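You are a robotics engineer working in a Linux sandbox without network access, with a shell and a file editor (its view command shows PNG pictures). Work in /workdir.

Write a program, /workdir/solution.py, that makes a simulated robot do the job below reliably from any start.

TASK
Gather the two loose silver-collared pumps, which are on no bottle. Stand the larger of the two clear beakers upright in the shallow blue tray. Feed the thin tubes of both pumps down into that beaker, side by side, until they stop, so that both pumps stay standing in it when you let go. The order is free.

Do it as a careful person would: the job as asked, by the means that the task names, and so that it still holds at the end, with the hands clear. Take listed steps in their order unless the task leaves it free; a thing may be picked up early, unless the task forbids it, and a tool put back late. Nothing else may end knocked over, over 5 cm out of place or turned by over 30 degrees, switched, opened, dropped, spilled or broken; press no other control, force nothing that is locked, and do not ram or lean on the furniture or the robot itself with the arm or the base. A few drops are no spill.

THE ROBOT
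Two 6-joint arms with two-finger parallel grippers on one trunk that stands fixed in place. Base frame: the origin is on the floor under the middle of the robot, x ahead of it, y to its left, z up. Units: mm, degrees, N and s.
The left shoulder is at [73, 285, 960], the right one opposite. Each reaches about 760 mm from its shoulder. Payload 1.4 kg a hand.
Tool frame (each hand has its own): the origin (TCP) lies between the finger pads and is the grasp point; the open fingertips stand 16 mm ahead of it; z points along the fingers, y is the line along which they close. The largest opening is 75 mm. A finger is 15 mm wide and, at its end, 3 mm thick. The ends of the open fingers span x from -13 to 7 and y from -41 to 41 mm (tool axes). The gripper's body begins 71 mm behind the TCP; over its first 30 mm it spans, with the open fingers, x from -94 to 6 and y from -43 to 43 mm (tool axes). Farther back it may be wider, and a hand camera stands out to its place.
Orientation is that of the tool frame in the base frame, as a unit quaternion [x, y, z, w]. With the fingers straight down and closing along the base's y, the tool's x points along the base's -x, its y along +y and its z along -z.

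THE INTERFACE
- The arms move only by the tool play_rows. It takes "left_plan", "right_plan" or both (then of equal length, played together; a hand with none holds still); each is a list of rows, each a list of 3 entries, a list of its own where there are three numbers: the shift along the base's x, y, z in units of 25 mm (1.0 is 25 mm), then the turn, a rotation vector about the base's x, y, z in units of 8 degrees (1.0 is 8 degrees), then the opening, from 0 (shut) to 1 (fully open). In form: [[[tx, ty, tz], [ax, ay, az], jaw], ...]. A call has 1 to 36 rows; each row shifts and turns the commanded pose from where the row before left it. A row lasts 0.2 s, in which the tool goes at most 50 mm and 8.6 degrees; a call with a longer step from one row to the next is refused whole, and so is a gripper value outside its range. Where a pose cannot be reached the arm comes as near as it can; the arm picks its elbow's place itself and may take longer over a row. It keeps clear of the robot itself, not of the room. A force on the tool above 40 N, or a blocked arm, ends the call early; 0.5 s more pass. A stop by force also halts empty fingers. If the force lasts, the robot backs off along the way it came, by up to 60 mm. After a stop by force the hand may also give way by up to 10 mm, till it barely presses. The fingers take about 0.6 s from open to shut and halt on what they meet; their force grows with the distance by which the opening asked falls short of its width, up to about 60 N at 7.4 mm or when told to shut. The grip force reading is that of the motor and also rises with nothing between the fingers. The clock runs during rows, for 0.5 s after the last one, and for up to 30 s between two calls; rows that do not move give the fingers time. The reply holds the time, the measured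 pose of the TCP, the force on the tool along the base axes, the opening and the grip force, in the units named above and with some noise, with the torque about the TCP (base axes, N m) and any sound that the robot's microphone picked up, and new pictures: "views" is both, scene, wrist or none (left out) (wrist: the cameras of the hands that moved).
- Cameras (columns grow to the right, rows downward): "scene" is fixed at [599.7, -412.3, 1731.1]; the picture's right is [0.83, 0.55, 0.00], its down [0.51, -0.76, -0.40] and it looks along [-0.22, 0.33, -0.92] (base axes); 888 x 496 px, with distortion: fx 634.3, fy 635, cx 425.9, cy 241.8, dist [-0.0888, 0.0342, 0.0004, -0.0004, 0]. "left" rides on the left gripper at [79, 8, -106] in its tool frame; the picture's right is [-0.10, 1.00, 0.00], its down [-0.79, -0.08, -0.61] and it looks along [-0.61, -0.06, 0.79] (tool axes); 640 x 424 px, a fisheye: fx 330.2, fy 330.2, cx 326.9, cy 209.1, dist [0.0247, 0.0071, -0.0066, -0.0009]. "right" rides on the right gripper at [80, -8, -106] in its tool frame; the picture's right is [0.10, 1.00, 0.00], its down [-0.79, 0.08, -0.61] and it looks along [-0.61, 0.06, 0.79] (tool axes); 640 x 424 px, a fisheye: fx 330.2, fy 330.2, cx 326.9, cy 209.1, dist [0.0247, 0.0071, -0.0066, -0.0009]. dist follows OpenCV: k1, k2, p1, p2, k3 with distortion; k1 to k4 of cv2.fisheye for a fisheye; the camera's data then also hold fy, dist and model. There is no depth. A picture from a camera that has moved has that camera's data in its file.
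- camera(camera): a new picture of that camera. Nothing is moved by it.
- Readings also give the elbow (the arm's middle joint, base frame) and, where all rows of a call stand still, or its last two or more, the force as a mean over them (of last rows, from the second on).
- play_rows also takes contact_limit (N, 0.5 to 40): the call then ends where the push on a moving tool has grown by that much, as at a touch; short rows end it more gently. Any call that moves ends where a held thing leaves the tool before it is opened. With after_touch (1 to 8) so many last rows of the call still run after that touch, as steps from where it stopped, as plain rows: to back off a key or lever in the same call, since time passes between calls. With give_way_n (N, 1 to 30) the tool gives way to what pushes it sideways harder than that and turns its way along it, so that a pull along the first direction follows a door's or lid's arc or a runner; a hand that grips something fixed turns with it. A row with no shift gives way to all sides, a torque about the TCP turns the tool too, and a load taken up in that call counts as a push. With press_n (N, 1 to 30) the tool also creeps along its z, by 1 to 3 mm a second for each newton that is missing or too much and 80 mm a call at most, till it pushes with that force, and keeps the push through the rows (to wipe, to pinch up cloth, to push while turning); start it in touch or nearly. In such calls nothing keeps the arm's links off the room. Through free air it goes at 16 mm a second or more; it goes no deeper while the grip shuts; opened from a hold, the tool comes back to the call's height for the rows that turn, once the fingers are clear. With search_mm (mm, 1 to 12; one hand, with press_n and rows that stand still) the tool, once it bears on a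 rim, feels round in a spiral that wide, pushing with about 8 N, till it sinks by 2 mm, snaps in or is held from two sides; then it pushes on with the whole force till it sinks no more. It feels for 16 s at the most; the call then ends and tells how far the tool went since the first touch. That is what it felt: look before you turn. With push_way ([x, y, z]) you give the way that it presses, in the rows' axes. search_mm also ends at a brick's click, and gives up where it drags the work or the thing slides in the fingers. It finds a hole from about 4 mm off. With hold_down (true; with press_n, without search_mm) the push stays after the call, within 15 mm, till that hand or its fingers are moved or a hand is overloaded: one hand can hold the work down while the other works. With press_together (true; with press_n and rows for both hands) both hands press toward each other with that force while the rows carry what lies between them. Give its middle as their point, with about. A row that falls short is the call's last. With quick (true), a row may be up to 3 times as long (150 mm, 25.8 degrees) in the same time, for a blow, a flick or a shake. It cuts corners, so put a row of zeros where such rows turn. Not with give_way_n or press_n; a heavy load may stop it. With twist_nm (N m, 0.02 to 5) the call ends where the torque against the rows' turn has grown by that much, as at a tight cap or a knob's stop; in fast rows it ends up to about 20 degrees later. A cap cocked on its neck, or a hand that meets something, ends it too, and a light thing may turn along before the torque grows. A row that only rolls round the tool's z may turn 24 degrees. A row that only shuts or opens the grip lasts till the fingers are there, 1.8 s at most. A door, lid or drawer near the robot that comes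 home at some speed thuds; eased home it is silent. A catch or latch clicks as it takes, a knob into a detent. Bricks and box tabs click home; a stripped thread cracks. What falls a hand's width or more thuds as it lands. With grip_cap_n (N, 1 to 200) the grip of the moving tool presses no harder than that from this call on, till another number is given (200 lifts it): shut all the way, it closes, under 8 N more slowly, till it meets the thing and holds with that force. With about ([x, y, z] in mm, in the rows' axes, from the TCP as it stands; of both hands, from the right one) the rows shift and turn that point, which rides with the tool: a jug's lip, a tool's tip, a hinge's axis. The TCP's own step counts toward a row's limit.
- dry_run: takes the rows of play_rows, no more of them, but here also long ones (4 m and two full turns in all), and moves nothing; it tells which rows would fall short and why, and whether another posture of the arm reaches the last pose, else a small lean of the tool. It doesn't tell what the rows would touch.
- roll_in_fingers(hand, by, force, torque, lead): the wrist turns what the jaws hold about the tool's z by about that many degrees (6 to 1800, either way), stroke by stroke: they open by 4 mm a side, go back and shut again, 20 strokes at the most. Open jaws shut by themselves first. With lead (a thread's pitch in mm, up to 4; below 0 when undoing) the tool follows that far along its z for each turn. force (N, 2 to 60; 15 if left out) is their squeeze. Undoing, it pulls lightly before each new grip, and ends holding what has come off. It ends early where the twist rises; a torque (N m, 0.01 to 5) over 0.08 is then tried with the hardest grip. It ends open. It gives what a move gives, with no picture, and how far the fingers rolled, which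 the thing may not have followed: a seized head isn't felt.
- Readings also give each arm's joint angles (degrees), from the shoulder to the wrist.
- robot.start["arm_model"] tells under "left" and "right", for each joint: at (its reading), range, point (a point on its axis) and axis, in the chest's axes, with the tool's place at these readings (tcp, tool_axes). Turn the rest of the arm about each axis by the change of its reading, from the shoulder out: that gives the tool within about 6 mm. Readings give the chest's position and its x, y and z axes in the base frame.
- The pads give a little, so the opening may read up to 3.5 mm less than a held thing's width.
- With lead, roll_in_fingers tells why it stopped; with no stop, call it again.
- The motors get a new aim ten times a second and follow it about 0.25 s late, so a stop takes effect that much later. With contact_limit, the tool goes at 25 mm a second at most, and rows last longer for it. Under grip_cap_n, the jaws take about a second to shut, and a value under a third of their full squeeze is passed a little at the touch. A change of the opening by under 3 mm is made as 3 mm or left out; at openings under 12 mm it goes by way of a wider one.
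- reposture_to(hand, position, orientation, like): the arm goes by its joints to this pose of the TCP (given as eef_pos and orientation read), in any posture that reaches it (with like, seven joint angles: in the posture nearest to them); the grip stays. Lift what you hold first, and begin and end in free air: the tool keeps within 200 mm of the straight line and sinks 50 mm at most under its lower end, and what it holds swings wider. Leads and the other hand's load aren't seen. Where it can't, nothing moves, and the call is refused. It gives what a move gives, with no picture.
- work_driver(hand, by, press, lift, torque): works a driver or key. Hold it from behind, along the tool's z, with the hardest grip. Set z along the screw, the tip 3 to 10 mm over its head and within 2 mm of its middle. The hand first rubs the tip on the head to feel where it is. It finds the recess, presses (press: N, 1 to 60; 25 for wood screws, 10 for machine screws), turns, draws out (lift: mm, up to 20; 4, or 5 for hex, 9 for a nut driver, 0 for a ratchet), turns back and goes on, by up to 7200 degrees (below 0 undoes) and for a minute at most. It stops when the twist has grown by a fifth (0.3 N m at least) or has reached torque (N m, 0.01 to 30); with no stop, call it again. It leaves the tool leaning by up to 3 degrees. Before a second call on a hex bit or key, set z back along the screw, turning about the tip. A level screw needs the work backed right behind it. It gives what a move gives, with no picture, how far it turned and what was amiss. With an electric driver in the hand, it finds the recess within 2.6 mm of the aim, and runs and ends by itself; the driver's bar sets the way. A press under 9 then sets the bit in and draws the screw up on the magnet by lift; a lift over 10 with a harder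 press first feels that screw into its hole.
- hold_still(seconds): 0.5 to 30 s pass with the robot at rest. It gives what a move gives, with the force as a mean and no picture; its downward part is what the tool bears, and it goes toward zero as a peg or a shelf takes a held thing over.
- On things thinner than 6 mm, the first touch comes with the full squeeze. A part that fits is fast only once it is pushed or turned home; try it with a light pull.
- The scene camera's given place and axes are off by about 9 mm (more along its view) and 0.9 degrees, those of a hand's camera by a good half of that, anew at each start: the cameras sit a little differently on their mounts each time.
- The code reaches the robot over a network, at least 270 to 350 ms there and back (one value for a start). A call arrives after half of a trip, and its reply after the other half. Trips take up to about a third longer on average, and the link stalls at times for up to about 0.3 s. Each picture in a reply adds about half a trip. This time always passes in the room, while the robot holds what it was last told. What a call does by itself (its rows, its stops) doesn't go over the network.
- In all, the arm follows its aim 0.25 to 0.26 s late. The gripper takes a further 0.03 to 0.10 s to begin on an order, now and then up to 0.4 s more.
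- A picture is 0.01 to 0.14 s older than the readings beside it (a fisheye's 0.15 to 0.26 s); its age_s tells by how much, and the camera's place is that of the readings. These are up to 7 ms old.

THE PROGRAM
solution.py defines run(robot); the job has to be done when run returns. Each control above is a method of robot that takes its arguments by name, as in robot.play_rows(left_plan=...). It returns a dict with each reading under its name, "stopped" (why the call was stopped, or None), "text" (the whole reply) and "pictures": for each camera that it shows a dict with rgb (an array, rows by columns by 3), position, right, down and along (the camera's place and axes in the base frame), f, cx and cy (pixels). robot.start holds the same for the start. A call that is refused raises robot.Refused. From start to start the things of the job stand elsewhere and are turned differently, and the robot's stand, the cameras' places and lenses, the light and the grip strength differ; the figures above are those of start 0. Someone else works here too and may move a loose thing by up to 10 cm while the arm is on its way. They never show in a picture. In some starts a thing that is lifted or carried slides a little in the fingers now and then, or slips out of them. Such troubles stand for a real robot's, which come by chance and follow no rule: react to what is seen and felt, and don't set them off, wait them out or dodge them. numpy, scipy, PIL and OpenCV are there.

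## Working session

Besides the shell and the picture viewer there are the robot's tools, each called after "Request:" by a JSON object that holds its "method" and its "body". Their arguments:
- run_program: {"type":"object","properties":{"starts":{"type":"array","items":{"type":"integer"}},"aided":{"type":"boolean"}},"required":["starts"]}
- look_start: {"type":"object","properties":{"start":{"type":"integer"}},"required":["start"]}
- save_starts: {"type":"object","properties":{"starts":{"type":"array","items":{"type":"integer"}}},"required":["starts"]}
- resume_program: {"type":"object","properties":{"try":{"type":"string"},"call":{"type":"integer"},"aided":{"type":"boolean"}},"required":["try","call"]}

Start 0 reads:
clock: 0.0
left_eef_pos: [272.7, 6.6, 976.6]
left_orientation: [0.003, 1.0, -0.001, 0.003]
left_ft_force: [-0.8, -0.3, 0.4]
left_wrist_torque: [0.01, 0.01, -0.01]
left_grip_width: 74.9
left_grip_force: 0.0
left_joint angles: [48.9, 26.4, 0.0, 72.6, 80.7, 90.1, 48.6]
left_elbow: [149.8, 196.1, 1196.0]
right_eef_pos: [207.7, -516.1, 1003.6]
right_orientation: [0.002, 1.0, -0.007, -0.003]
right_ft_force: [0.8, 0.0, 0.2]
right_wrist_torque: [0.0, -0.02, -0.02]
right_grip_width: 74.9
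right_grip_force: 0.1
right_joint angles: [-48.0, 3.4, 0.0, 95.8, 80.4, 90.7, -47.9]
right_elbow: [84.0, -327.0, 1224.0]
chest position: [-0.1, 0.2, 960.1]
chest axes: [[1.0, -0.0002, 0.0], [0.0002, 1.0, 0.0], [0.0, 0.0, 1.0]]
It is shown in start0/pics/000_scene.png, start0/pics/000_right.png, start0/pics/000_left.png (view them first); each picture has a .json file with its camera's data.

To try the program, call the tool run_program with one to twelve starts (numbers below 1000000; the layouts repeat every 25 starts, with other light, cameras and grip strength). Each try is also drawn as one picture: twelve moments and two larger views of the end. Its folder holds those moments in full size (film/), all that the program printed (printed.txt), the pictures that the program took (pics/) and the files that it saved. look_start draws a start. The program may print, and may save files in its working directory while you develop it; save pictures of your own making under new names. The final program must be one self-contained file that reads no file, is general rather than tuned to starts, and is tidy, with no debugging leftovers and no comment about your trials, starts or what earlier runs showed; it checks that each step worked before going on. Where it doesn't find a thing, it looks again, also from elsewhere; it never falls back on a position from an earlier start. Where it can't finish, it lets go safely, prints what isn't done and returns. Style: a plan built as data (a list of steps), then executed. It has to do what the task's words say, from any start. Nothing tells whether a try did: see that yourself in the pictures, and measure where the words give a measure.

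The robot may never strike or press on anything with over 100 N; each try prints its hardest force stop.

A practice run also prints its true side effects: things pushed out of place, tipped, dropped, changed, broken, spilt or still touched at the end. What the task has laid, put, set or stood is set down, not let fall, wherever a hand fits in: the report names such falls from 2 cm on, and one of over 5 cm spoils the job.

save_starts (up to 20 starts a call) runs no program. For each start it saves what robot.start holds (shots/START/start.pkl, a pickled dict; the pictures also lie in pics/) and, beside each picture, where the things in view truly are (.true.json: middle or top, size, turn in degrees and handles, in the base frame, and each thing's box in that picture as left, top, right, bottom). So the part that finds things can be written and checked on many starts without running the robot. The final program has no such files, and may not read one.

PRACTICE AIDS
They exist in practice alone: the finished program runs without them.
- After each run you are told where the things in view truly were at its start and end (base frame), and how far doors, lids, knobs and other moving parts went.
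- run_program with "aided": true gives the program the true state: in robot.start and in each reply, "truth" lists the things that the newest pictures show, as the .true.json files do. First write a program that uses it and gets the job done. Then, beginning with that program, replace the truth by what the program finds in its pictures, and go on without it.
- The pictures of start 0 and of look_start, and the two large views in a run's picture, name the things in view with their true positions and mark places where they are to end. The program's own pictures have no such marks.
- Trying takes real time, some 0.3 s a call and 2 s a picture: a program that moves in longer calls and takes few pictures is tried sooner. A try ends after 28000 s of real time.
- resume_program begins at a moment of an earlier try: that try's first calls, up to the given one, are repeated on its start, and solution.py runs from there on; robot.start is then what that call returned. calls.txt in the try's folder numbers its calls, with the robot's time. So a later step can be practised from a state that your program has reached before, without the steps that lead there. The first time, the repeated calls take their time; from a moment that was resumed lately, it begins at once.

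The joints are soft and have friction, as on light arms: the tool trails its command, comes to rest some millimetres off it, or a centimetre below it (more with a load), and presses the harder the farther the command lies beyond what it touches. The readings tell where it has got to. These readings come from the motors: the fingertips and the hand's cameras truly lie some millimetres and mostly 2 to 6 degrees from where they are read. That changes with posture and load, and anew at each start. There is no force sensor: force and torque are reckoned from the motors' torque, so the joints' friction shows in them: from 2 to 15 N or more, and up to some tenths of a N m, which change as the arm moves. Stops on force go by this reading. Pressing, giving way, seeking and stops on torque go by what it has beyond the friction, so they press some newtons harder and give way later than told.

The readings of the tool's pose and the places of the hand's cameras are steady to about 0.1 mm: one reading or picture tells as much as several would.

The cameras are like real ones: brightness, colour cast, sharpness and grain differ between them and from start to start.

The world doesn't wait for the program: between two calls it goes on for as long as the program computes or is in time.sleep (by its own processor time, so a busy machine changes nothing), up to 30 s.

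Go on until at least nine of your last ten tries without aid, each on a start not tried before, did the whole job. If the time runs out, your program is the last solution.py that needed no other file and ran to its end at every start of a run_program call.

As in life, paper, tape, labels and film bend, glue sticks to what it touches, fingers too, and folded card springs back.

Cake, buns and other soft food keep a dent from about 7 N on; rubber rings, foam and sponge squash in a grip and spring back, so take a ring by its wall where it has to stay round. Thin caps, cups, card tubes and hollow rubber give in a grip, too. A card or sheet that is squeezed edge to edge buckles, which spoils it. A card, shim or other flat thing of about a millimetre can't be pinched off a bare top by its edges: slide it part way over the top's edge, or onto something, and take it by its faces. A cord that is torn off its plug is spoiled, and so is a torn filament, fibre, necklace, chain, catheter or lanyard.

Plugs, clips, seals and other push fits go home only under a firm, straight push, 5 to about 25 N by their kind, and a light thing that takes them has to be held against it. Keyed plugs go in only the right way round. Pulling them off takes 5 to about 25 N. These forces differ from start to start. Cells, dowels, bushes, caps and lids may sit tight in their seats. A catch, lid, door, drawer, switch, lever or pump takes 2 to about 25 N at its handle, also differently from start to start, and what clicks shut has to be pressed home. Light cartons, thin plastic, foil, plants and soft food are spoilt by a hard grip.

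```bash
cd /workdir; ls -laR . | head -50; cat start0/pics/*.json; nproc; free -g; python3 -c "import cv2, numpy, scipy, sys; print(cv2.__version__, numpy.__version__, scipy.__version__, sys.version)"
```

```text
.:
total 16
drwxr-xr-x  4 agent agent 4096 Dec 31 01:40 .
drwxr-xr-x 22 root  root  4096 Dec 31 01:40 ..
drwxr-xr-x  2 agent agent 4096 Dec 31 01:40 pics
drwxr-xr-x  3 agent agent 4096 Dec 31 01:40 start0

./pics:
total 8
drwxr-xr-x 2 agent agent 4096 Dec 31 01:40 .
drwxr-xr-x 4 agent agent 4096 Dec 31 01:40 ..

./start0:
total 12
drwxr-xr-x 3 agent agent 4096 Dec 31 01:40 .
drwxr-xr-x 4 agent agent 4096 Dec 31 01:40 ..
drwxr-xr-x 2 agent agent 4096 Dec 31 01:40 pics

./start0/pics:
total 1256
drwxr-xr-x 2 agent agent   4096 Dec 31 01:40 .
drwxr-xr-x 3 agent agent   4096 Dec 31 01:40 ..
-rw-r--r-- 1 agent agent    273 Jan  1  1970 000_left.json
-rw-r--r-- 1 agent agent 309027 Jan  1  1970 000_left.png
-rw-r--r-- 1 agent agent    274 Jan  1  1970 000_right.json
-rw-r--r-- 1 agent agent 307065 Jan  1  1970 000_right.png
-rw-r--r-- 1 agent agent    275 Jan  1  1970 000_scene.json
-rw-r--r-- 1 agent agent 643176 Jan  1  1970 000_scene.png
{"position": [193.6, 15.6, 1082.1], "right": [0.1015, 0.9948, -0.0036], "down": [0.7839, -0.0778, 0.616], "along": [0.6125, -0.0653, -0.7878], "f": 330.2, "cx": 326.9, "cy": 209.1, "fy": 330.2, "dist": [0.0247, 0.0071, -0.0066, -0.0009], "model": "fisheye", "age_s": 0.185}{"position": [128.3, -521.8, 1110.7], "right": [-0.0951, 0.9954, -0.0151], "down": [0.7898, 0.0846, 0.6074], "along": [0.606, 0.0458, -0.7942], "f": 330.2, "cx": 326.9, "cy": 209.1, "fy": 330.2, "dist": [0.0247, 0.0071, -0.0066, -0.0009], "model": "fisheye", "age_s": 0.174}{"position": [599.7, -412.3, 1731.1], "right": [0.8322, 0.5545, 0.0], "down": [0.5093, -0.7643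, -0.3956], "along": [-0.2194, 0.3292, -0.9184], "f": 634.3, "cx": 425.9, "cy": 241.8, "fy": 635.0, "dist": [-0.0888, 0.0342, 0.0004, -0.0004, 0], "model": "radial", "age_s": 0.079}2
               total        used        free      shared  buff/cache   available
Mem:               3           0           3           0           0           3
Swap:              0           0           0
4.12.0 2.3.5 1.16.1 3.13.15 (main, Aug  5 2026, 12:25:43) [GCC 15.3.0]
```

View /workdir/start0/pics/000_scene.png

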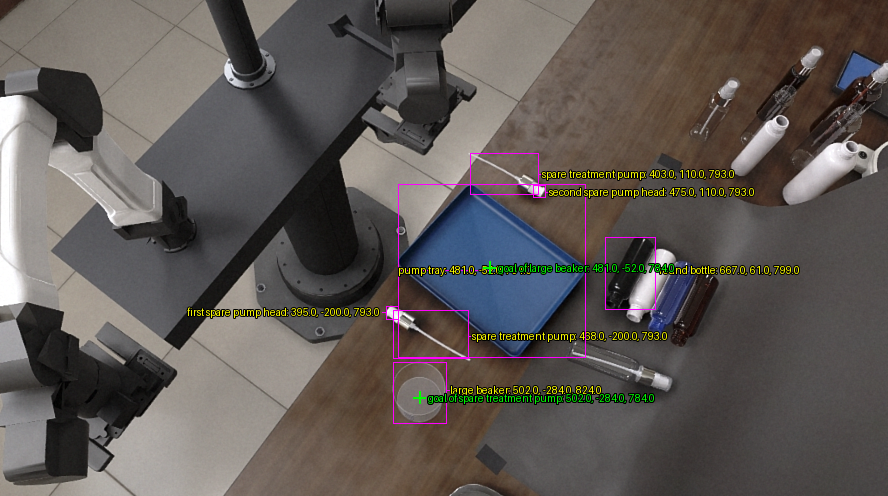

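View /workdir/start0/pics/000_right.png

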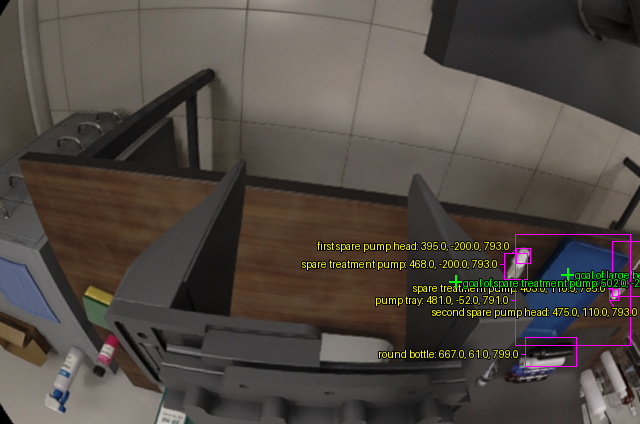

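View /workdir/start0/pics/000_left.png

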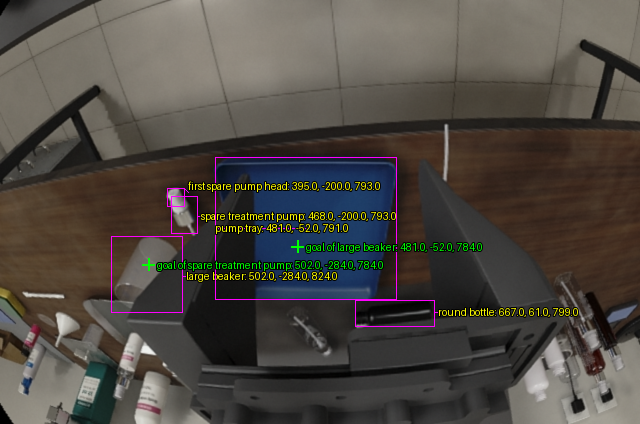

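Request:
{"method": "save_starts", "body": {"starts": [0,1,2,3,4,5,6,7,8,9,10,11,12,13,14,15,16,17,18,19]}}

```text
shots/0: start.pkl, pics/000_scene.true.json, pics/000_right.true.json, pics/000_left.true.json
shots/1: start.pkl, pics/000_scene.true.json, pics/000_right.true.json, pics/000_left.true.json
shots/2: start.pkl, pics/000_scene.true.json, pics/000_right.true.json, pics/000_left.true.json
shots/3: start.pkl, pics/000_scene.true.json, pics/000_right.true.json, pics/000_left.true.json
shots/4: start.pkl, pics/000_scene.true.json, pics/000_right.true.json, pics/000_left.true.json
shots/5: start.pkl, pics/000_scene.true.json, pics/000_right.true.json, pics/000_left.true.json
shots/6: start.pkl, pics/000_scene.true.json, pics/000_right.true.json, pics/000_left.true.json
shots/7: start.pkl, pics/000_scene.true.json, pics/000_right.true.json, pics/000_left.true.json
shots/8: start.pkl, pics/000_scene.true.json, pics/000_right.true.json, pics/000_left.true.json
shots/9: start.pkl, pics/000_scene.true.json, pics/000_right.true.json, pics/000_left.true.json
shots/10: start.pkl, pics/000_scene.true.json, pics/000_right.true.json, pics/000_left.true.json
shots/11: start.pkl, pics/000_scene.true.json, pics/000_right.true.json, pics/000_left.true.json
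shots/12: start.pkl, pics/000_scene.true.json, pics/000_right.true.json, pics/000_left.true.json
shots/13: start.pkl, pics/000_scene.true.json, pics/000_right.true.json, pics/000_left.true.json
shots/14: start.pkl, pics/000_scene.true.json, pics/000_right.true.json, pics/000_left.true.json
shots/15: start.pkl, pics/000_scene.true.json, pics/000_right.true.json, pics/000_left.true.json
shots/16: start.pkl, pics/000_scene.true.json, pics/000_right.true.json, pics/000_left.true.json
shots/17: start.pkl, pics/000_scene.true.json, pics/000_right.true.json, pics/000_left.true.json
shots/18: start.pkl, pics/000_scene.true.json, pics/000_right.true.json, pics/000_left.true.json
shots/19: start.pkl, pics/000_scene.true.json, pics/000_right.true.json, pics/000_left.true.json
```

```bash
cd /workdir; ls -R shots/0; cat shots/0/pics/*scene.true.json; echo; python3 -c "
import pickle
s=pickle.load(open('shots/0/start.pkl','rb'))
for k,v in s.items():
    if k=='pictures':
        for c,p in v.items():
            print(c,{a:(b if a!='rgb' else b.shape) for a,b in p.items()})
    else: print(k,':',v)
"
```

```text
shots/0:
pics
start.pkl

shots/0/pics:
000_left.json
000_left.png
000_left.true.json
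000_right.json
000_right.png
000_right.true.json
000_scene.json
000_scene.png
000_scene.true.json
{"time_s": 0.0, "things": [{"name": "large beaker", "centre": [502.0, -284.0, 824.0], "size": [72.0, 70.0, 88.0], "yaw": 2.0, "tilt": 0, "foot_top_z": [780.0, 868.0], "box": [393, 362, 446, 423]}, {"name": "pump tray", "top": [481.0, -52.0, 784.0], "size": [226.0, 176.0], "yaw": 174.0}, {"name": "spare treatment pump", "centre": [468.0, -200.0, 793.0], "size": [27.0, 27.0, 132.0], "yaw": -90.0, "tilt": 90, "foot_top_z": [776.0, 810.0], "box": [393, 310, 468, 358]}, {"name": "beaker", "top": [502.0, -284.0, 784.0], "size": [47.0, 47.0], "yaw": 2.0}, {"name": "spare treatment pump", "centre": [403.0, 110.0, 793.0], "size": [27.0, 27.0, 132.0], "yaw": 90.0, "tilt": 90, "foot_top_z": [776.0, 810.0], "box": [470, 153, 538, 194]}, {"name": "pump tray", "centre": [481.0, -52.0, 791.0], "size": [240.0, 190.0, 22.0], "yaw": 174.0, "tilt": 0, "foot_top_z": [780.0, 802.0], "box": [398, 184, 585, 357]}, {"name": "second spare pump head", "centre": [475.0, 110.0, 793.0], "handles": [[483.0, 110.0, 793.0]], "moves": "slides", "axis": [-1.0, 0.0, 0.0], "now": -0.0, "shut_open": [0.0, 5.0], "box": [533, 185, 545, 197]}, {"name": "first spare pump head", "centre": [395.0, -200.0, 793.0], "handles": [[387.0, -200.0, 793.0]], "moves": "slides", "axis": [1.0, 0.0, 0.0], "now": -0.0, "shut_open": [0.0, 5.0], "box": [386, 306, 398, 319]}, {"name": "round bottle", "centre": [667.0, 61.0, 799.0], "size": [38.0, 38.0, 125.0], "yaw": 2.0, "tilt": 90, "foot_top_z": [777.0, 821.0], "box": [605, 237, 655, 309]}]}
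stopped : None
text : clock: 0.0
left_eef_pos: [272.7, 6.6, 976.6]
left_orientation: [0.003, 1.0, -0.001, 0.003]
left_ft_force: [-0.8, -0.3, 0.4]
left_wrist_torque: [0.01, 0.01, -0.01]
left_grip_width: 74.9
left_grip_force: 0.0
left_joint angles: [48.9, 26.4, 0.0, 72.6, 80.7, 90.1, 48.6]
left_elbow: [149.8, 196.1, 1196.0]
right_eef_pos: [207.7, -516.1, 1003.6]
right_orientation: [0.002, 1.0, -0.007, -0.003]
right_ft_force: [0.8, 0.0, 0.2]
right_wrist_torque: [0.0, -0.02, -0.02]
right_grip_width: 74.9
right_grip_force: 0.1
right_joint angles: [-48.0, 3.4, 0.0, 95.8, 80.4, 90.7, -47.9]
right_elbow: [84.0, -327.0, 1224.0]
chest position: [-0.1, 0.2, 960.1]
chest axes: [[1.0, -0.0002, 0.0], [0.0002, 1.0, 0.0], [0.0, 0.0, 1.0]]
clock : 0.0
left_eef_pos : [272.7, 6.6, 976.6]
left_orientation : [0.003, 1.0, -0.001, 0.003]
left_ft_force : [-0.8, -0.3, 0.4]
left_wrist_torque : [0.01, 0.01, -0.01]
left_grip_width : 74.9
left_grip_force : 0.0
left_joint angles : [48.9, 26.4, 0.0, 72.6, 80.7, 90.1, 48.6]
left_elbow : [149.8, 196.1, 1196.0]
right_eef_pos : [207.7, -516.1, 1003.6]
right_orientation : [0.002, 1.0, -0.007, -0.003]
right_ft_force : [0.8, 0.0, 0.2]
right_wrist_torque : [0.0, -0.02, -0.02]
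right_grip_width : 74.9
right_grip_force : 0.1
right_joint angles : [-48.0, 3.4, 0.0, 95.8, 80.4, 90.7, -47.9]
right_elbow : [84.0, -327.0, 1224.0]
chest position : [-0.1, 0.2, 960.1]
chest axes : [[1.0, -0.0002, 0.0], [0.0002, 1.0, 0.0], [0.0, 0.0, 1.0]]
scene {'position': array([ 599.7, -412.3, 1731.1]), 'right': array([0.8322, 0.5545, 0.    ]), 'down': array([ 0.5093, -0.7643, -0.3956]), 'along': array([-0.2194,  0.3292, -0.9184]), 'f': 634.3, 'cx': 425.9, 'cy': 241.8, 'fy': 635.0, 'dist': array([-0.0888,  0.0342,  0.0004, -0.0004,  0.    ]), 'model': 'radial', 'age_s': 0.079, 'rgb': (496, 888, 3)}
right {'position': array([ 128.3, -521.8, 1110.7]), 'right': array([-0.0951,  0.9954, -0.0151]), 'down': array([0.7898, 0.0846, 0.6074]), 'along': array([ 0.606 ,  0.0458, -0.7942]), 'f': 330.2, 'cx': 326.9, 'cy': 209.1, 'fy': 330.2, 'dist': array([ 0.0247,  0.0071, -0.0066, -0.0009]), 'model': 'fisheye', 'age_s': 0.174, 'rgb': (424, 640, 3)}
left {'position': array([ 193.6,   15.6, 1082.1]), 'right': array([ 0.1015,  0.9948, -0.0036]), 'down': array([ 0.7839, -0.0778,  0.616 ]), 'along': array([ 0.6125, -0.0653, -0.7878]), 'f': 330.2, 'cx': 326.9, 'cy': 209.1, 'fy': 330.2, 'dist': array([ 0.0247,  0.0071, -0.0066, -0.0009]), 'model': 'fisheye', 'age_s': 0.185, 'rgb': (424, 640, 3)}
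arm_model : {'left': {'at': [48.87, 26.44, 0.0, 72.59, 80.71, 90.12, 48.63], 'range': [[-148.0, 173.0], [-88.0, 118.0], [0.0, 0.0], [2.0, 175.0], [-88.0, 88.0], [2.0, 178.0], [-118.0, 118.0]], 'point': [[60.0, 300.0, -40.9], [73.1, 284.9, 0.0], [73.1, 284.9, 0.0], [150.4, 196.4, 236.4], [315.8, 7.0, 257.2], [342.0, -22.9, 183.4], [316.2, 6.7, 147.9]], 'axis': [[0.0, 0.0, -1.0], [0.7532, 0.6578, 0.0], [0.0, 0.0, 0.0], [0.7532, 0.6578, 0.0], [0.7532, 0.6578, 0.0], [0.6578, -0.7532, 0.0045], [-0.0045, 0.0021, 1.0]], 'slides': [False, False, False, False, False, False, False], 'tcp': [272.8, 6.6, 16.7], 'tool_axes': [[-1.0, 0.0042, -0.0045], [0.0042, 1.0, -0.0021], [0.0045, -0.0021, -1.0]]}, 'right': {'at': [-48.01, 3.44, 0.0, 95.75, 80.39, 90.72, -47.88], 'range': [[-148.0, 173.0], [-88.0, 118.0], [0.0, 0.0], [2.0, 175.0], [-88.0, 88.0], [2.0, 178.0], [-118.0, 118.0]], 'point': [[60.0, -300.0, -40.9], [73.4, -314.8, 0.0], [73.4, -314.8, 0.0], [84.0, -326.6, 263.5], [252.2, -513.5, 283.6], [279.0, -543.3, 209.9], [252.4, -514.4, 174.3]], 'axis': [[0.0, 0.0, 1.0], [0.7433, 0.669, 0.0], [0.0, 0.0, 0.0], [0.7433, 0.669, 0.0], [0.7433, 0.669, 0.0], [-0.6689, 0.7433, -0.0073], [-0.0044, -0.0138, -0.9999]], 'slides': [False, False, False, False, False, False, False], 'tcp': [207.8, -516.1, 43.5], 'tool_axes': [[-1.0, 0.0025, 0.0044], [0.0024, 0.9999, -0.0138], [-0.0044, -0.0138, -0.9999]]}}
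```

Request:
{"method": "save_starts", "body": {"starts": [20,21,22,23,24,25,26,27,28,29,30,31,32,33,34,35,36,37,38,39]}}

```text
shots/20: start.pkl, pics/000_scene.true.json, pics/000_right.true.json, pics/000_left.true.json
shots/21: start.pkl, pics/000_scene.true.json, pics/000_right.true.json, pics/000_left.true.json
shots/22: start.pkl, pics/000_scene.true.json, pics/000_right.true.json, pics/000_left.true.json
shots/23: start.pkl, pics/000_scene.true.json, pics/000_right.true.json, pics/000_left.true.json
shots/24: start.pkl, pics/000_scene.true.json, pics/000_right.true.json, pics/000_left.true.json
shots/25: start.pkl, pics/000_scene.true.json, pics/000_right.true.json, pics/000_left.true.json
shots/26: start.pkl, pics/000_scene.true.json, pics/000_right.true.json, pics/000_left.true.json
shots/27: start.pkl, pics/000_scene.true.json, pics/000_right.true.json, pics/000_left.true.json
shots/28: start.pkl, pics/000_scene.true.json, pics/000_right.true.json, pics/000_left.true.json
shots/29: start.pkl, pics/000_scene.true.json, pics/000_right.true.json, pics/000_left.true.json
shots/30: start.pkl, pics/000_scene.true.json, pics/000_right.true.json, pics/000_left.true.json
shots/31: start.pkl, pics/000_scene.true.json, pics/000_right.true.json, pics/000_left.true.json
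shots/32: start.pkl, pics/000_scene.true.json, pics/000_right.true.json, pics/000_left.true.json
shots/33: start.pkl, pics/000_scene.true.json, pics/000_right.true.json, pics/000_left.true.json
shots/34: start.pkl, pics/000_scene.true.json, pics/000_right.true.json, pics/000_left.true.json
shots/35: start.pkl, pics/000_scene.true.json, pics/000_right.true.json, pics/000_left.true.json
shots/36: start.pkl, pics/000_scene.true.json, pics/000_right.true.json, pics/000_left.true.json
shots/37: start.pkl, pics/000_scene.true.json, pics/000_right.true.json, pics/000_left.true.json
shots/38: start.pkl, pics/000_scene.true.json, pics/000_right.true.json, pics/000_left.true.json
shots/39: start.pkl, pics/000_scene.true.json, pics/000_right.true.json, pics/000_left.true.json
```

```bash
cd /workdir; mkdir -p tmp; cat > tmp/summ.py <<'E'
import json,pickle,sys,cv2,numpy as np,os
ims=[]
for i in range(40):
    if not os.path.exists(f'shots/{i}'): continue
    s=pickle.load(open(f'shots/{i}/start.pkl','rb'))
    seen={}
    for c in ['scene','left','right']:
        t=json.load(open(f'shots/{i}/pics/000_{c}.true.json'))
        for th in t['things']:
            key=(th['name'],tuple(th.get('centre',th.get('top'))))
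            seen.setdefault(key,(th,[]))[1].append(c[0])
    print('==',i,'L',s['left_eef_pos'],'R',s['right_eef_pos'],'cam',s['pictures']['scene']['position'],s['pictures']['scene']['along'],s['pictures']['scene']['f'],s['pictures']['scene']['rgb'].shape)
    for k,(th,cs) in sorted(seen.items()):
        if 'top' in th: continue
        print('   ',k[0],k[1],th.get('size'),th.get('yaw'),th.get('tilt'),th.get('axis',''),''.join(cs))
E
python3 tmp/summ.py | head -230
```

```text
== 0 L [272.7, 6.6, 976.6] R [207.7, -516.1, 1003.6] cam [ 599.7 -412.3 1731.1] [-0.2194  0.3292 -0.9184] 634.3 (496, 888, 3)
    first spare pump head (395.0, -200.0, 793.0) None None None [1.0, 0.0, 0.0] slr
    large beaker (502.0, -284.0, 824.0) [72.0, 70.0, 88.0] 2.0 0  slr
    pump tray (481.0, -52.0, 791.0) [240.0, 190.0, 22.0] 174.0 0  slr
    round bottle (667.0, 61.0, 799.0) [38.0, 38.0, 125.0] 2.0 90  slr
    second spare pump head (475.0, 110.0, 793.0) None None None [-1.0, 0.0, 0.0] slr
    spare treatment pump (403.0, 110.0, 793.0) [27.0, 27.0, 132.0] 90.0 90  slr
    spare treatment pump (468.0, -200.0, 793.0) [27.0, 27.0, 132.0] -90.0 90  slr
== 1 L [264.3, 64.3, 1019.9] R [225.5, -504.6, 974.9] cam [ 407.4 -382.2 1764.6] [-0.0624  0.368  -0.9277] 538.2 (496, 888, 3)
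    first spare pump head (395.0, -150.0, 793.0) None None None [1.0, 0.0, 0.0] slr
    large beaker (525.0, -264.0, 824.0) [72.0, 70.0, 88.0] 38.0 0  slr
    pump tray (480.0, 10.0, 791.0) [240.0, 190.0, 22.0] 0.0 0  slr
    second spare pump head (475.0, 160.0, 793.0) None None None [-1.0, 0.0, 0.0] slr
    spare treatment pump (403.0, 160.0, 793.0) [27.0, 27.0, 132.0] 90.0 90  slr
    spare treatment pump (468.0, -150.0, 793.0) [27.0, 27.0, 132.0] -90.0 90  slr
== 2 L [261.9, 82.4, 1015.5] R [231.3, -493.6, 997.5] cam [ 330.4 -473.1 1732.3] [ 0.1093  0.4988 -0.8598] 635.5 (496, 888, 3)
    first spare pump head (445.0, -150.0, 793.0) None None None [1.0, 0.0, 0.0] slr
    large beaker (549.0, -243.0, 824.0) [72.0, 70.0, 88.0] 0.0 0  slr
    pump tray (530.0, 10.0, 791.0) [240.0, 190.0, 22.0] 0.0 0  slr
    second spare pump head (525.0, 160.0, 793.0) None None None [-1.0, 0.0, 0.0] slr
    spare treatment pump (453.0, 160.0, 793.0) [27.0, 27.0, 132.0] 90.0 90  slr
    spare treatment pump (518.0, -150.0, 793.0) [27.0, 27.0, 132.0] -90.0 90  slr
== 3 L [269.7, 47.2, 975.8] R [294.1, -264.9, 974.8] cam [ 497.1   13.  1719.6] [-0.0977 -0.1064 -0.9895] 635.5 (496, 888, 3)
    first spare pump head (445.0, -200.0, 793.0) None None None [1.0, 0.0, 0.0] slr
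    large beaker (584.0, -295.0, 824.0) [72.0, 70.0, 88.0] 10.0 0  slr
    pump tray (530.0, -40.0, 791.0) [240.0, 190.0, 22.0] 0.0 0  slr
    second spare pump head (525.0, 110.0, 793.0) None None None [-1.0, 0.0, 0.0] slr
    spare treatment pump (453.0, 110.0, 793.0) [27.0, 27.0, 132.0] 90.0 90  slr
    spare treatment pump (518.0, -200.0, 793.0) [27.0, 27.0, 132.0] -90.0 90  slr
== 4 L [316.9, 101.5, 976.1] R [322.4, -226.1, 1001.1] cam [ 691.   124.7 1992.3] [-0.2898 -0.1815 -0.9397] 635.5 (496, 888, 3)
    first spare pump head (395.0, -150.0, 793.0) None None None [1.0, 0.0, 0.0] slr
    large beaker (565.0, -159.0, 824.0) [72.0, 70.0, 88.0] -90.0 0  slr
    pump tray (460.0, 10.0, 791.0) [240.0, 190.0, 22.0] 178.0 0  slr
    round bottle (667.0, 111.0, 799.0) [38.0, 38.0, 125.0] 2.0 90  slr
    round bottle (705.0, 111.0, 799.0) [38.0, 38.0, 125.0] 2.0 90  slr
    round bottle (708.0, -34.0, 799.0) [38.0, 38.0, 125.0] 103.0 90  slr
    second spare pump head (475.0, 160.0, 793.0) None None None [-1.0, 0.0, 0.0] slr
    spare treatment pump (403.0, 160.0, 793.0) [27.0, 27.0, 132.0] 90.0 90  slr
    spare treatment pump (468.0, -150.0, 793.0) [27.0, 27.0, 132.0] -90.0 90  slr
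== 5 L [271.9, 2.8, 977.0] R [202.1, -520.0, 974.9] cam [ 498.6  -78.1 1784.9] [-0.2077 -0.091  -0.974 ] 635.5 (496, 888, 3)
    first spare pump head (345.0, -200.0, 793.0) None None None [1.0, 0.0, 0.0] slr
    large beaker (429.0, -282.0, 824.0) [72.0, 70.0, 88.0] -80.0 0  slr
    pump tray (451.0, -30.0, 791.0) [240.0, 190.0, 22.0] 178.0 0  slr
    round bottle (617.0, 61.0, 799.0) [38.0, 38.0, 125.0] 2.0 90  slr
    round bottle (655.0, 61.0, 799.0) [38.0, 38.0, 125.0] 2.0 90  slr
    round bottle (658.0, -84.0, 799.0) [38.0, 38.0, 125.0] 103.0 90  slr
    second spare pump head (425.0, 110.0, 793.0) None None None [-1.0, 0.0, 0.0] slr
    spare treatment pump (353.0, 110.0, 793.0) [27.0, 27.0, 132.0] 90.0 90  slr
    spare treatment pump (418.0, -200.0, 793.0) [27.0, 27.0, 132.0] -90.0 90  slr
== 6 L [269.3, 48.6, 975.9] R [308.4, -242.1, 975.0] cam [ 483.    14.  1700.6] [-0.1947 -0.0679 -0.9785] 635.5 (496, 888, 3)
    first spare pump head (395.0, -150.0, 793.0) None None None [1.0, 0.0, 0.0] slr
    large beaker (507.0, -234.0, 824.0) [72.0, 70.0, 88.0] -13.0 0  slr
    pump tray (461.0, -7.0, 791.0) [240.0, 190.0, 22.0] -177.0 0  slr
    round bottle (667.0, 111.0, 799.0) [38.0, 38.0, 125.0] 2.0 90  slr
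    second spare pump head (475.0, 160.0, 793.0) None None None [-1.0, 0.0, 0.0] slr
    spare treatment pump (403.0, 160.0, 793.0) [27.0, 27.0, 132.0] 90.0 90  slr
    spare treatment pump (468.0, -150.0, 793.0) [27.0, 27.0, 132.0] -90.0 90  slr
== 7 L [271.4, 37.5, 975.9] R [232.2, -498.8, 974.1] cam [ 382.6   51.  1776.2] [-0.0206 -0.2113 -0.9772] 451.0 (496, 888, 3)
    first spare pump head (395.0, -150.0, 793.0) None None None [1.0, 0.0, 0.0] slr
    large beaker (559.0, -228.0, 824.0) [72.0, 70.0, 88.0] 4.0 0  slr
    pump tray (480.0, 10.0, 791.0) [240.0, 190.0, 22.0] 0.0 0  slr
    round bottle (667.0, 111.0, 799.0) [38.0, 38.0, 125.0] 2.0 90  slr
    second spare pump head (475.0, 160.0, 793.0) None None None [-1.0, 0.0, 0.0] slr
    spare treatment pump (403.0, 160.0, 793.0) [27.0, 27.0, 132.0] 90.0 90  slr
    spare treatment pump (468.0, -150.0, 793.0) [27.0, 27.0, 132.0] -90.0 90  slr
== 8 L [268.8, 51.5, 976.1] R [224.7, -502.6, 974.2] cam [ 572.5   35.1 1761.2] [-0.259  -0.0973 -0.961 ] 635.5 (496, 888, 3)
    first spare pump head (395.0, -150.0, 793.0) None None None [1.0, 0.0, 0.0] slr
    large beaker (520.0, -268.0, 824.0) [72.0, 70.0, 88.0] -11.0 0  slr
    pump tray (480.0, 10.0, 791.0) [240.0, 190.0, 22.0] 0.0 0  slr
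    round bottle (667.0, 111.0, 799.0) [38.0, 38.0, 125.0] 2.0 90  slr
    second spare pump head (475.0, 160.0, 793.0) None None None [-1.0, 0.0, 0.0] slr
    spare treatment pump (403.0, 160.0, 793.0) [27.0, 27.0, 132.0] 90.0 90  slr
    spare treatment pump (468.0, -150.0, 793.0) [27.0, 27.0, 132.0] -90.0 90  slr
== 9 L [272.5, 25.4, 976.7] R [222.2, -508.3, 976.4] cam [ 630.    28.  1747.5] [-0.3215 -0.0898 -0.9426] 635.5 (496, 888, 3)
    first spare pump head (395.0, -150.0, 793.0) None None None [1.0, 0.0, 0.0] slr
    large beaker (521.0, -270.0, 824.0) [72.0, 70.0, 88.0] 78.0 0  slr
    pump tray (472.0, -17.0, 791.0) [240.0, 190.0, 22.0] -4.0 0  slr
    round bottle (667.0, 111.0, 799.0) [38.0, 38.0, 125.0] 2.0 90  slr
    second spare pump head (475.0, 160.0, 793.0) None None None [-1.0, 0.0, 0.0] slr
    spare treatment pump (403.0, 160.0, 793.0) [27.0, 27.0, 132.0] 90.0 90  slr
    spare treatment pump (468.0, -150.0, 793.0) [27.0, 27.0, 132.0] -90.0 90  slr
== 10 L [269.7, 46.4, 976.0] R [225.7, -503.4, 974.5] cam [ 493.4 -170.9 2148.4] [-0.0867  0.1132 -0.9898] 635.5 (496, 888, 3)
    first spare pump head (395.0, -150.0, 793.0) None None None [1.0, 0.0, 0.0] slr
    large beaker (541.0, -254.0, 824.0) [72.0, 70.0, 88.0] 50.0 0  slr
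    pump tray (466.0, -7.0, 791.0) [240.0, 190.0, 22.0] -178.0 0  slr
    round bottle (667.0, 111.0, 799.0) [38.0, 38.0, 125.0] 2.0 90  slr
    second spare pump head (475.0, 160.0, 793.0) None None None [-1.0, 0.0, 0.0] slr
    spare treatment pump (403.0, 160.0, 793.0) [27.0, 27.0, 132.0] 90.0 90  slr
    spare treatment pump (468.0, -150.0, 793.0) [27.0, 27.0, 132.0] -90.0 90  slr
== 11 L [261.5, 73.0, 1008.4] R [245.3, -483.2, 1020.2] cam [ 436.8  -52.1 1794.7] [-0.1077 -0.0663 -0.992 ] 538.7 (496, 888, 3)
    first spare pump head (395.0, -100.0, 793.0) None None None [1.0, 0.0, 0.0] slr
    large beaker (530.0, -205.0, 824.0) [72.0, 70.0, 88.0] 93.0 0  slr
    pump tray (446.0, 55.0, 791.0) [240.0, 190.0, 22.0] -7.0 0  slr
    second spare pump head (475.0, 210.0, 793.0) None None None [-1.0, 0.0, 0.0] slr
    spare treatment pump (403.0, 210.0, 793.0) [27.0, 27.0, 132.0] 90.0 90  slr
    spare treatment pump (468.0, -100.0, 793.0) [27.0, 27.0, 132.0] -90.0 90  slr
== 12 L [270.4, 41.9, 975.8] R [298.6, -256.7, 975.2] cam [ 720.   184.9 1965.2] [-0.3748 -0.1784 -0.9098] 635.5 (496, 888, 3)
    drip tray (675.0, -395.0, 791.0) [228.0, 228.0, 21.0] -90.0 0  slr
    first spare pump head (345.0, -150.0, 793.0) None None None [1.0, 0.0, 0.0] slr
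    large beaker (439.0, -222.0, 824.0) [72.0, 70.0, 88.0] 176.0 0  slr
    pump tray (433.0, -1.0, 791.0) [240.0, 190.0, 22.0] -1.0 0  slr
    round bottle (617.0, 111.0, 799.0) [38.0, 38.0, 125.0] 2.0 90  slr
    round bottle (655.0, 111.0, 799.0) [38.0, 38.0, 125.0] 2.0 90  slr
    round bottle (658.0, -34.0, 799.0) [38.0, 38.0, 125.0] 103.0 90  slr
    second spare pump head (425.0, 160.0, 793.0) None None None [-1.0, 0.0, 0.0] slr
    spare treatment pump (353.0, 160.0, 793.0) [27.0, 27.0, 132.0] 90.0 90  slr
    spare treatment pump (418.0, -150.0, 793.0) [27.0, 27.0, 132.0] -90.0 90  slr
== 13 L [255.6, 96.0, 1025.8] R [247.3, -484.6, 974.4] cam [ 494.6 -283.2 1782.7] [-0.1252  0.2649 -0.9561] 598.2 (496, 888, 3)
    first spare pump head (395.0, -100.0, 793.0) None None None [1.0, 0.0, 0.0] slr
    large beaker (518.0, -197.0, 824.0) [72.0, 70.0, 88.0] -5.0 0  slr
    pump tray (480.0, 60.0, 791.0) [240.0, 190.0, 22.0] 0.0 0  slr
    second spare pump head (475.0, 210.0, 793.0) None None None [-1.0, 0.0, 0.0] slr
    spare treatment pump (403.0, 210.0, 793.0) [27.0, 27.0, 132.0] 90.0 90  slr
    spare treatment pump (468.0, -100.0, 793.0) [27.0, 27.0, 132.0] -90.0 90  slr
== 14 L [271.8, 33.7, 976.2] R [225.3, -503.5, 973.9] cam [ 345.3 -225.4 1793.4] [-0.0699  0.2166 -0.9738] 524.7 (496, 888, 3)
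    first spare pump head (345.0, -150.0, 793.0) None None None [1.0, 0.0, 0.0] slr
    large beaker (476.0, -234.0, 824.0) [72.0, 70.0, 88.0] -63.0 0  slr
    pump tray (407.0, 7.0, 791.0) [240.0, 190.0, 22.0] -90.0 0  slr
    round bottle (617.0, 111.0, 799.0) [38.0, 38.0, 125.0] 2.0 90  slr
    round bottle (655.0, 111.0, 799.0) [38.0, 38.0, 125.0] 2.0 90  slr
    round bottle (658.0, -34.0, 799.0) [38.0, 38.0, 125.0] 103.0 90  slr
    second spare pump head (425.0, 160.0, 793.0) None None None [-1.0, 0.0, 0.0] slr
    spare treatment pump (353.0, 160.0, 793.0) [27.0, 27.0, 132.0] 90.0 90  slr
    spare treatment pump (418.0, -150.0, 793.0) [27.0, 27.0, 132.0] -90.0 90  slr
    stirring paddle (585.0, -660.0, 784.0) [180.0, 16.0, 8.0] -87.0 0  slr
== 15 L [316.6, 105.9, 975.6] R [243.4, -483.7, 973.5] cam [ 608.6  -81.1 1760.7] [-0.3268 -0.0158 -0.945 ] 635.5 (496, 888, 3)
    first spare pump head (345.0, -100.0, 793.0) None None None [1.0, 0.0, 0.0] slr
    large beaker (473.0, -195.0, 824.0) [72.0, 70.0, 88.0] 72.0 0  slr
    pump tray (419.0, 48.0, 791.0) [240.0, 190.0, 22.0] 10.0 0  slr
    round bottle (617.0, 161.0, 799.0) [38.0, 38.0, 125.0] 2.0 90  slr
    round bottle (655.0, 161.0, 799.0) [38.0, 38.0, 125.0] 2.0 90  slr
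    round bottle (658.0, 16.0, 799.0) [38.0, 38.0, 125.0] 103.0 90  slr
    round bottle (693.0, 162.0, 799.0) [38.0, 38.0, 125.0] 1.0 90  slr
    second spare pump head (425.0, 210.0, 793.0) None None None [-1.0, 0.0, 0.0] slr
    spare treatment pump (353.0, 210.0, 793.0) [27.0, 27.0, 132.0] 90.0 90  slr
    spare treatment pump (418.0, -100.0, 793.0) [27.0, 27.0, 132.0] -90.0 90  slr
    stirring paddle (585.0, -610.0, 784.0) [180.0, 16.0, 8.0] -87.0 0  slr
    treatment pump (668.0, 19.0, 799.0) [27.0, 27.0, 132.0] 103.0 90  slr
== 16 L [270.6, 27.4, 976.5] R [208.0, -516.7, 1022.8] cam [ 661.2  -53.8 1736.5] [-0.342  -0.0169 -0.9395] 635.5 (496, 888, 3)
    first spare pump head (395.0, -200.0, 793.0) None None None [1.0, 0.0, 0.0] slr
    large beaker (485.0, -281.0, 824.0) [72.0, 70.0, 88.0] 130.0 0  slr
    pump tray (480.0, -40.0, 791.0) [240.0, 190.0, 22.0] 0.0 0  slr
    round bottle (667.0, 61.0, 799.0) [38.0, 38.0, 125.0] 2.0 90  slr
    second spare pump head (475.0, 110.0, 793.0) None None None [-1.0, 0.0, 0.0] slr
    spare treatment pump (403.0, 110.0, 793.0) [27.0, 27.0, 132.0] 90.0 90  slr
    spare treatment pump (468.0, -200.0, 793.0) [27.0, 27.0, 132.0] -90.0 90  slr
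== 17 L [269.2, 50.7, 975.9] R [220.0, -506.3, 974.7] cam [ 675.6  -92.4 1730.8] [-0.3963 -0.0351 -0.9175] 635.5 (496, 888, 3)
    first spare pump head (345.0, -150.0, 793.0) None None None [1.0, 0.0, 0.0] slr
    large beaker (459.0, -261.0, 824.0) [72.0, 70.0, 88.0] 36.0 0  slr
    pump tray (430.0, 10.0, 791.0) [240.0, 190.0, 22.0] 0.0 0  slr
    round bottle (617.0, 111.0, 799.0) [38.0, 38.0, 125.0] 2.0 90  slr
    round bottle (655.0, 111.0, 799.0) [38.0, 38.0, 125.0] 2.0 90  slr
    round bottle (658.0, -34.0, 799.0) [38.0, 38.0, 125.0] 103.0 90  slr
    second spare pump head (425.0, 160.0, 793.0) None None None [-1.0, 0.0, 0.0] slr
    spare treatment pump (353.0, 160.0, 793.0) [27.0, 27.0, 132.0] 90.0 90  slr
    spare treatment pump (418.0, -150.0, 793.0) [27.0, 27.0, 132.0] -90.0 90  slr
    stirring paddle (585.0, -660.0, 784.0) [180.0, 16.0, 8.0] -87.0 0  slr
== 18 L [269.7, 49.4, 976.0] R [317.5, -233.2, 975.3] cam [ 484.5   51.1 1700. ] [-0.1824 -0.1211 -0.9757] 635.5 (496, 888, 3)
    first spare pump head (395.0, -150.0, 793.0) None None None [1.0, 0.0, 0.0] slr
    large beaker (527.0, -231.0, 824.0) [72.0, 70.0, 88.0] 179.0 0  slr
    pump tray (480.0, 10.0, 791.0) [240.0, 190.0, 22.0] 0.0 0  slr
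    round bottle (667.0, 111.0, 799.0) [38.0, 38.0, 125.0] 2.0 90  slr
    second spare pump head (475.0, 160.0, 793.0) None None None [-1.0, 0.0, 0.0] slr
    spare treatment pump (403.0, 160.0, 793.0) [27.0, 27.0, 132.0] 90.0 90  slr
    spare treatment pump (468.0, -150.0, 793.0) [27.0, 27.0, 132.0] -90.0 90  slr
== 19 L [270.9, 21.8, 976.4] R [212.2, -512.6, 1028.6] cam [ 439.5  -68.4 1794.8] [-0.1418 -0.0745 -0.9871] 518.5 (496, 888, 3)
    first spare pump head (445.0, -200.0, 793.0) None None None [1.0, 0.0, 0.0] slr
    large beaker (539.0, -292.0, 824.0) [72.0, 70.0, 88.0] 92.0 0  slr
    pump tray (530.0, -40.0, 791.0) [240.0, 190.0, 22.0] 0.0 0  slr
    second spare pump head (525.0, 110.0, 793.0) None None None [-1.0, 0.0, 0.0] slr
    spare treatment pump (453.0, 110.0, 793.0) [27.0, 27.0, 132.0] 90.0 90  slr
    spare treatment pump (518.0, -200.0, 793.0) [27.0, 27.0, 132.0] -90.0 90  slr
== 20 L [315.0, 106.0, 976.2] R [340.3, -200.7, 975.4] cam [ 412.4  196.9 1672.1] [-0.1113 -0.2584 -0.9596] 627.0 (496, 888, 3)
    clear lotion sample bottle pump head (727.0, -397.0, 929.0) None None None [0.0, 0.0, -1.0] slr
    drip tray (675.0, -345.0, 791.0) [228.0, 228.0, 21.0] -90.0 0  slr
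    first spare pump head (345.0, -100.0, 793.0) None None None [1.0, 0.0, 0.0] slr
    large beaker (467.0, -173.0, 824.0) [72.0, 70.0, 88.0] 178.0 0  slr
    overcap (727.0, -397.0, 927.0) [22.0, 22.0, 27.0] -90.0 0  slr
    pump tray (405.0, 55.0, 791.0) [240.0, 190.0, 22.0] -5.0 0  slr
    round bottle (617.0, 161.0, 799.0) [38.0, 38.0, 125.0] 2.0 90  slr
    round bottle (655.0, 161.0, 799.0) [38.0, 38.0, 125.0] 2.0 90  slr
    round bottle (658.0, 16.0, 799.0) [38.0, 38.0, 125.0] 103.0 90  slr
    round bottle (693.0, 162.0, 799.0) [38.0, 38.0, 125.0] 1.0 90  slr
    second spare pump head (425.0, 210.0, 793.0) None None None [-1.0, 0.0, 0.0] slr
    spare treatment pump (353.0, 210.0, 793.0) [27.0, 27.0, 132.0] 90.0 90  slr
    spare treatment pump (418.0, -100.0, 793.0) [27.0, 27.0, 132.0] -90.0 90  slr
    treatment pump (727.0, -397.0, 857.0) [27.0, 27.0, 132.0] -90.0 0  slr
== 21 L [270.8, 40.5, 1006.8] R [227.2, -498.3, 996.0] cam [ 352.6  128.1 2112.4] [-0.0269 -0.2311 -0.9726] 635.5 (496, 888, 3)
    first spare pump head (345.0, -150.0, 793.0) None None None [1.0, 0.0, 0.0] slr
    large beaker (504.0, -239.0, 824.0) [72.0, 70.0, 88.0] -93.0 0  slr
    pump tray (430.0, 27.0, 791.0) [240.0, 190.0, 22.0] 177.0 0  slr
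    round bottle (617.0, 111.0, 799.0) [38.0, 38.0, 125.0] 2.0 90  slr
    round bottle (655.0, 111.0, 799.0) [38.0, 38.0, 125.0] 2.0 90  slr
    round bottle (658.0, -34.0, 799.0) [38.0, 38.0, 125.0] 103.0 90  slr
    second spare pump head (425.0, 160.0, 793.0) None None None [-1.0, 0.0, 0.0] slr
    spare treatment pump (353.0, 160.0, 793.0) [27.0, 27.0, 132.0] 90.0 90  slr
    spare treatment pump (418.0, -150.0, 793.0) [27.0, 27.0, 132.0] -90.0 90  slr
== 22 L [248.9, 104.6, 1011.1] R [251.2, -477.6, 973.7] cam [ 417.6 -247.1 1791.2] [-0.0812  0.2472 -0.9656] 626.7 (496, 888, 3)
    first spare pump head (395.0, -100.0, 793.0) None None None [1.0, 0.0, 0.0] slr
    large beaker (535.0, -181.0, 824.0) [72.0, 70.0, 88.0] 166.0 0  slr
    pump tray (477.0, 80.0, 791.0) [240.0, 190.0, 22.0] 2.0 0  slr
    second spare pump head (475.0, 210.0, 793.0) None None None [-1.0, 0.0, 0.0] slr
    spare treatment pump (403.0, 210.0, 793.0) [27.0, 27.0, 132.0] 90.0 90  slr
    spare treatment pump (468.0, -100.0, 793.0) [27.0, 27.0, 132.0] -90.0 90  slr
    stirring paddle (635.0, -610.0, 784.0) [180.0, 16.0, 8.0] -87.0 0  slr
== 23 L [266.6, 54.2, 976.4] R [240.8, -486.4, 1001.4] cam [ 655.7  -57.5 2114.1] [-0.2746  0.0604 -0.9597] 635.5 (496, 888, 3)
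    first spare pump head (345.0, -100.0, 793.0) None None None [1.0, 0.0, 0.0] slr
    large beaker (466.0, -216.0, 824.0) [72.0, 70.0, 88.0] 97.0 0  slr
    pump tray (430.0, 60.0, 791.0) [240.0, 190.0, 22.0] 0.0 0  slr
    round bottle (617.0, 161.0, 799.0) [38.0, 38.0, 125.0] 2.0 90  slr
    round bottle (655.0, 161.0, 799.0) [38.0, 38.0, 125.0] 2.0 90  slr
    round bottle (658.0, 16.0, 799.0) [38.0, 38.0, 125.0] 103.0 90  slr
    second spare pump head (425.0, 210.0, 793.0) None None None [-1.0, 0.0, 0.0] slr
    spare treatment pump (353.0, 210.0, 793.0) [27.0, 27.0, 132.0] 90.0 90  slr
    spare treatment pump (418.0, -100.0, 793.0) [27.0, 27.0, 132.0] -90.0 90  slr
    stirring paddle (585.0, -610.0, 784.0) [180.0, 16.0, 8.0] -87.0 0  slr
== 24 L [272.5, 28.4, 976.4] R [308.6, -247.9, 975.4] cam [ 419.4   99.  1702.2] [-0.0063 -0.2323 -0.9726] 533.7 (496, 888, 3)
    first spare pump head (445.0, -200.0, 793.0) None None None [1.0, 0.0, 0.0] slr
    large beaker (587.0, -288.0, 824.0) [72.0, 70.0, 88.0] 148.0 0  slr
    pump tray (551.0, -43.0, 791.0) [240.0, 190.0, 22.0] -2.0 0  slr
    second spare pump head (525.0, 110.0, 793.0) None None None [-1.0, 0.0, 0.0] slr
    spare treatment pump (453.0, 110.0, 793.0) [27.0, 27.0, 132.0] 90.0 90  slr
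    spare treatment pump (518.0, -200.0, 793.0) [27.0, 27.0, 132.0] -90.0 90  slr
== 25 L [268.8, 50.5, 1012.1] R [207.2, -515.8, 974.5] cam [ 460.7 -185.2 1791.7] [-0.0499  0.1419 -0.9886] 579.8 (496, 888, 3)
    first spare pump head (395.0, -200.0, 793.0) None None None [1.0, 0.0, 0.0] slr
    large beaker (502.0, -284.0, 824.0) [72.0, 70.0, 88.0] 2.0 0  slr
    pump tray (481.0, -52.0, 791.0) [240.0, 190.0, 22.0] 174.0 0  slr
    second spare pump head (475.0, 110.0, 793.0) None None None [-1.0, 0.0, 0.0] slr
    spare treatment pump (403.0, 110.0, 793.0) [27.0, 27.0, 132.0] 90.0 90  slr
    spare treatment pump (468.0, -200.0, 793.0) [27.0, 27.0, 132.0] -90.0 90  slr
```

```bash
cd /workdir; cat > tmp/mont.py <<'E'
import pickle,sys,cv2,numpy as np
ids=[int(a) for a in sys.argv[2:]]
ims=[]
for i in ids:
    s=pickle.load(open(f'shots/{i}/start.pkl','rb'))
    im=s['pictures']['scene']['rgb'][:,:,::-1].copy()
    cv2.putText(im,str(i),(10,30),0,1,(0,255,255),2)
    ims.append(im)
rows=[np.hstack(ims[k:k+2]) for k in range(0,len(ims),2)]
cv2.imwrite(sys.argv[1],np.vstack(rows))
E
python3 tmp/mont.py tmp/m1.png 1 3 4 7 10 12; python3 tmp/mont.py tmp/m2.png 14 20 21 23 24 2
```

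```text
(no output)
```

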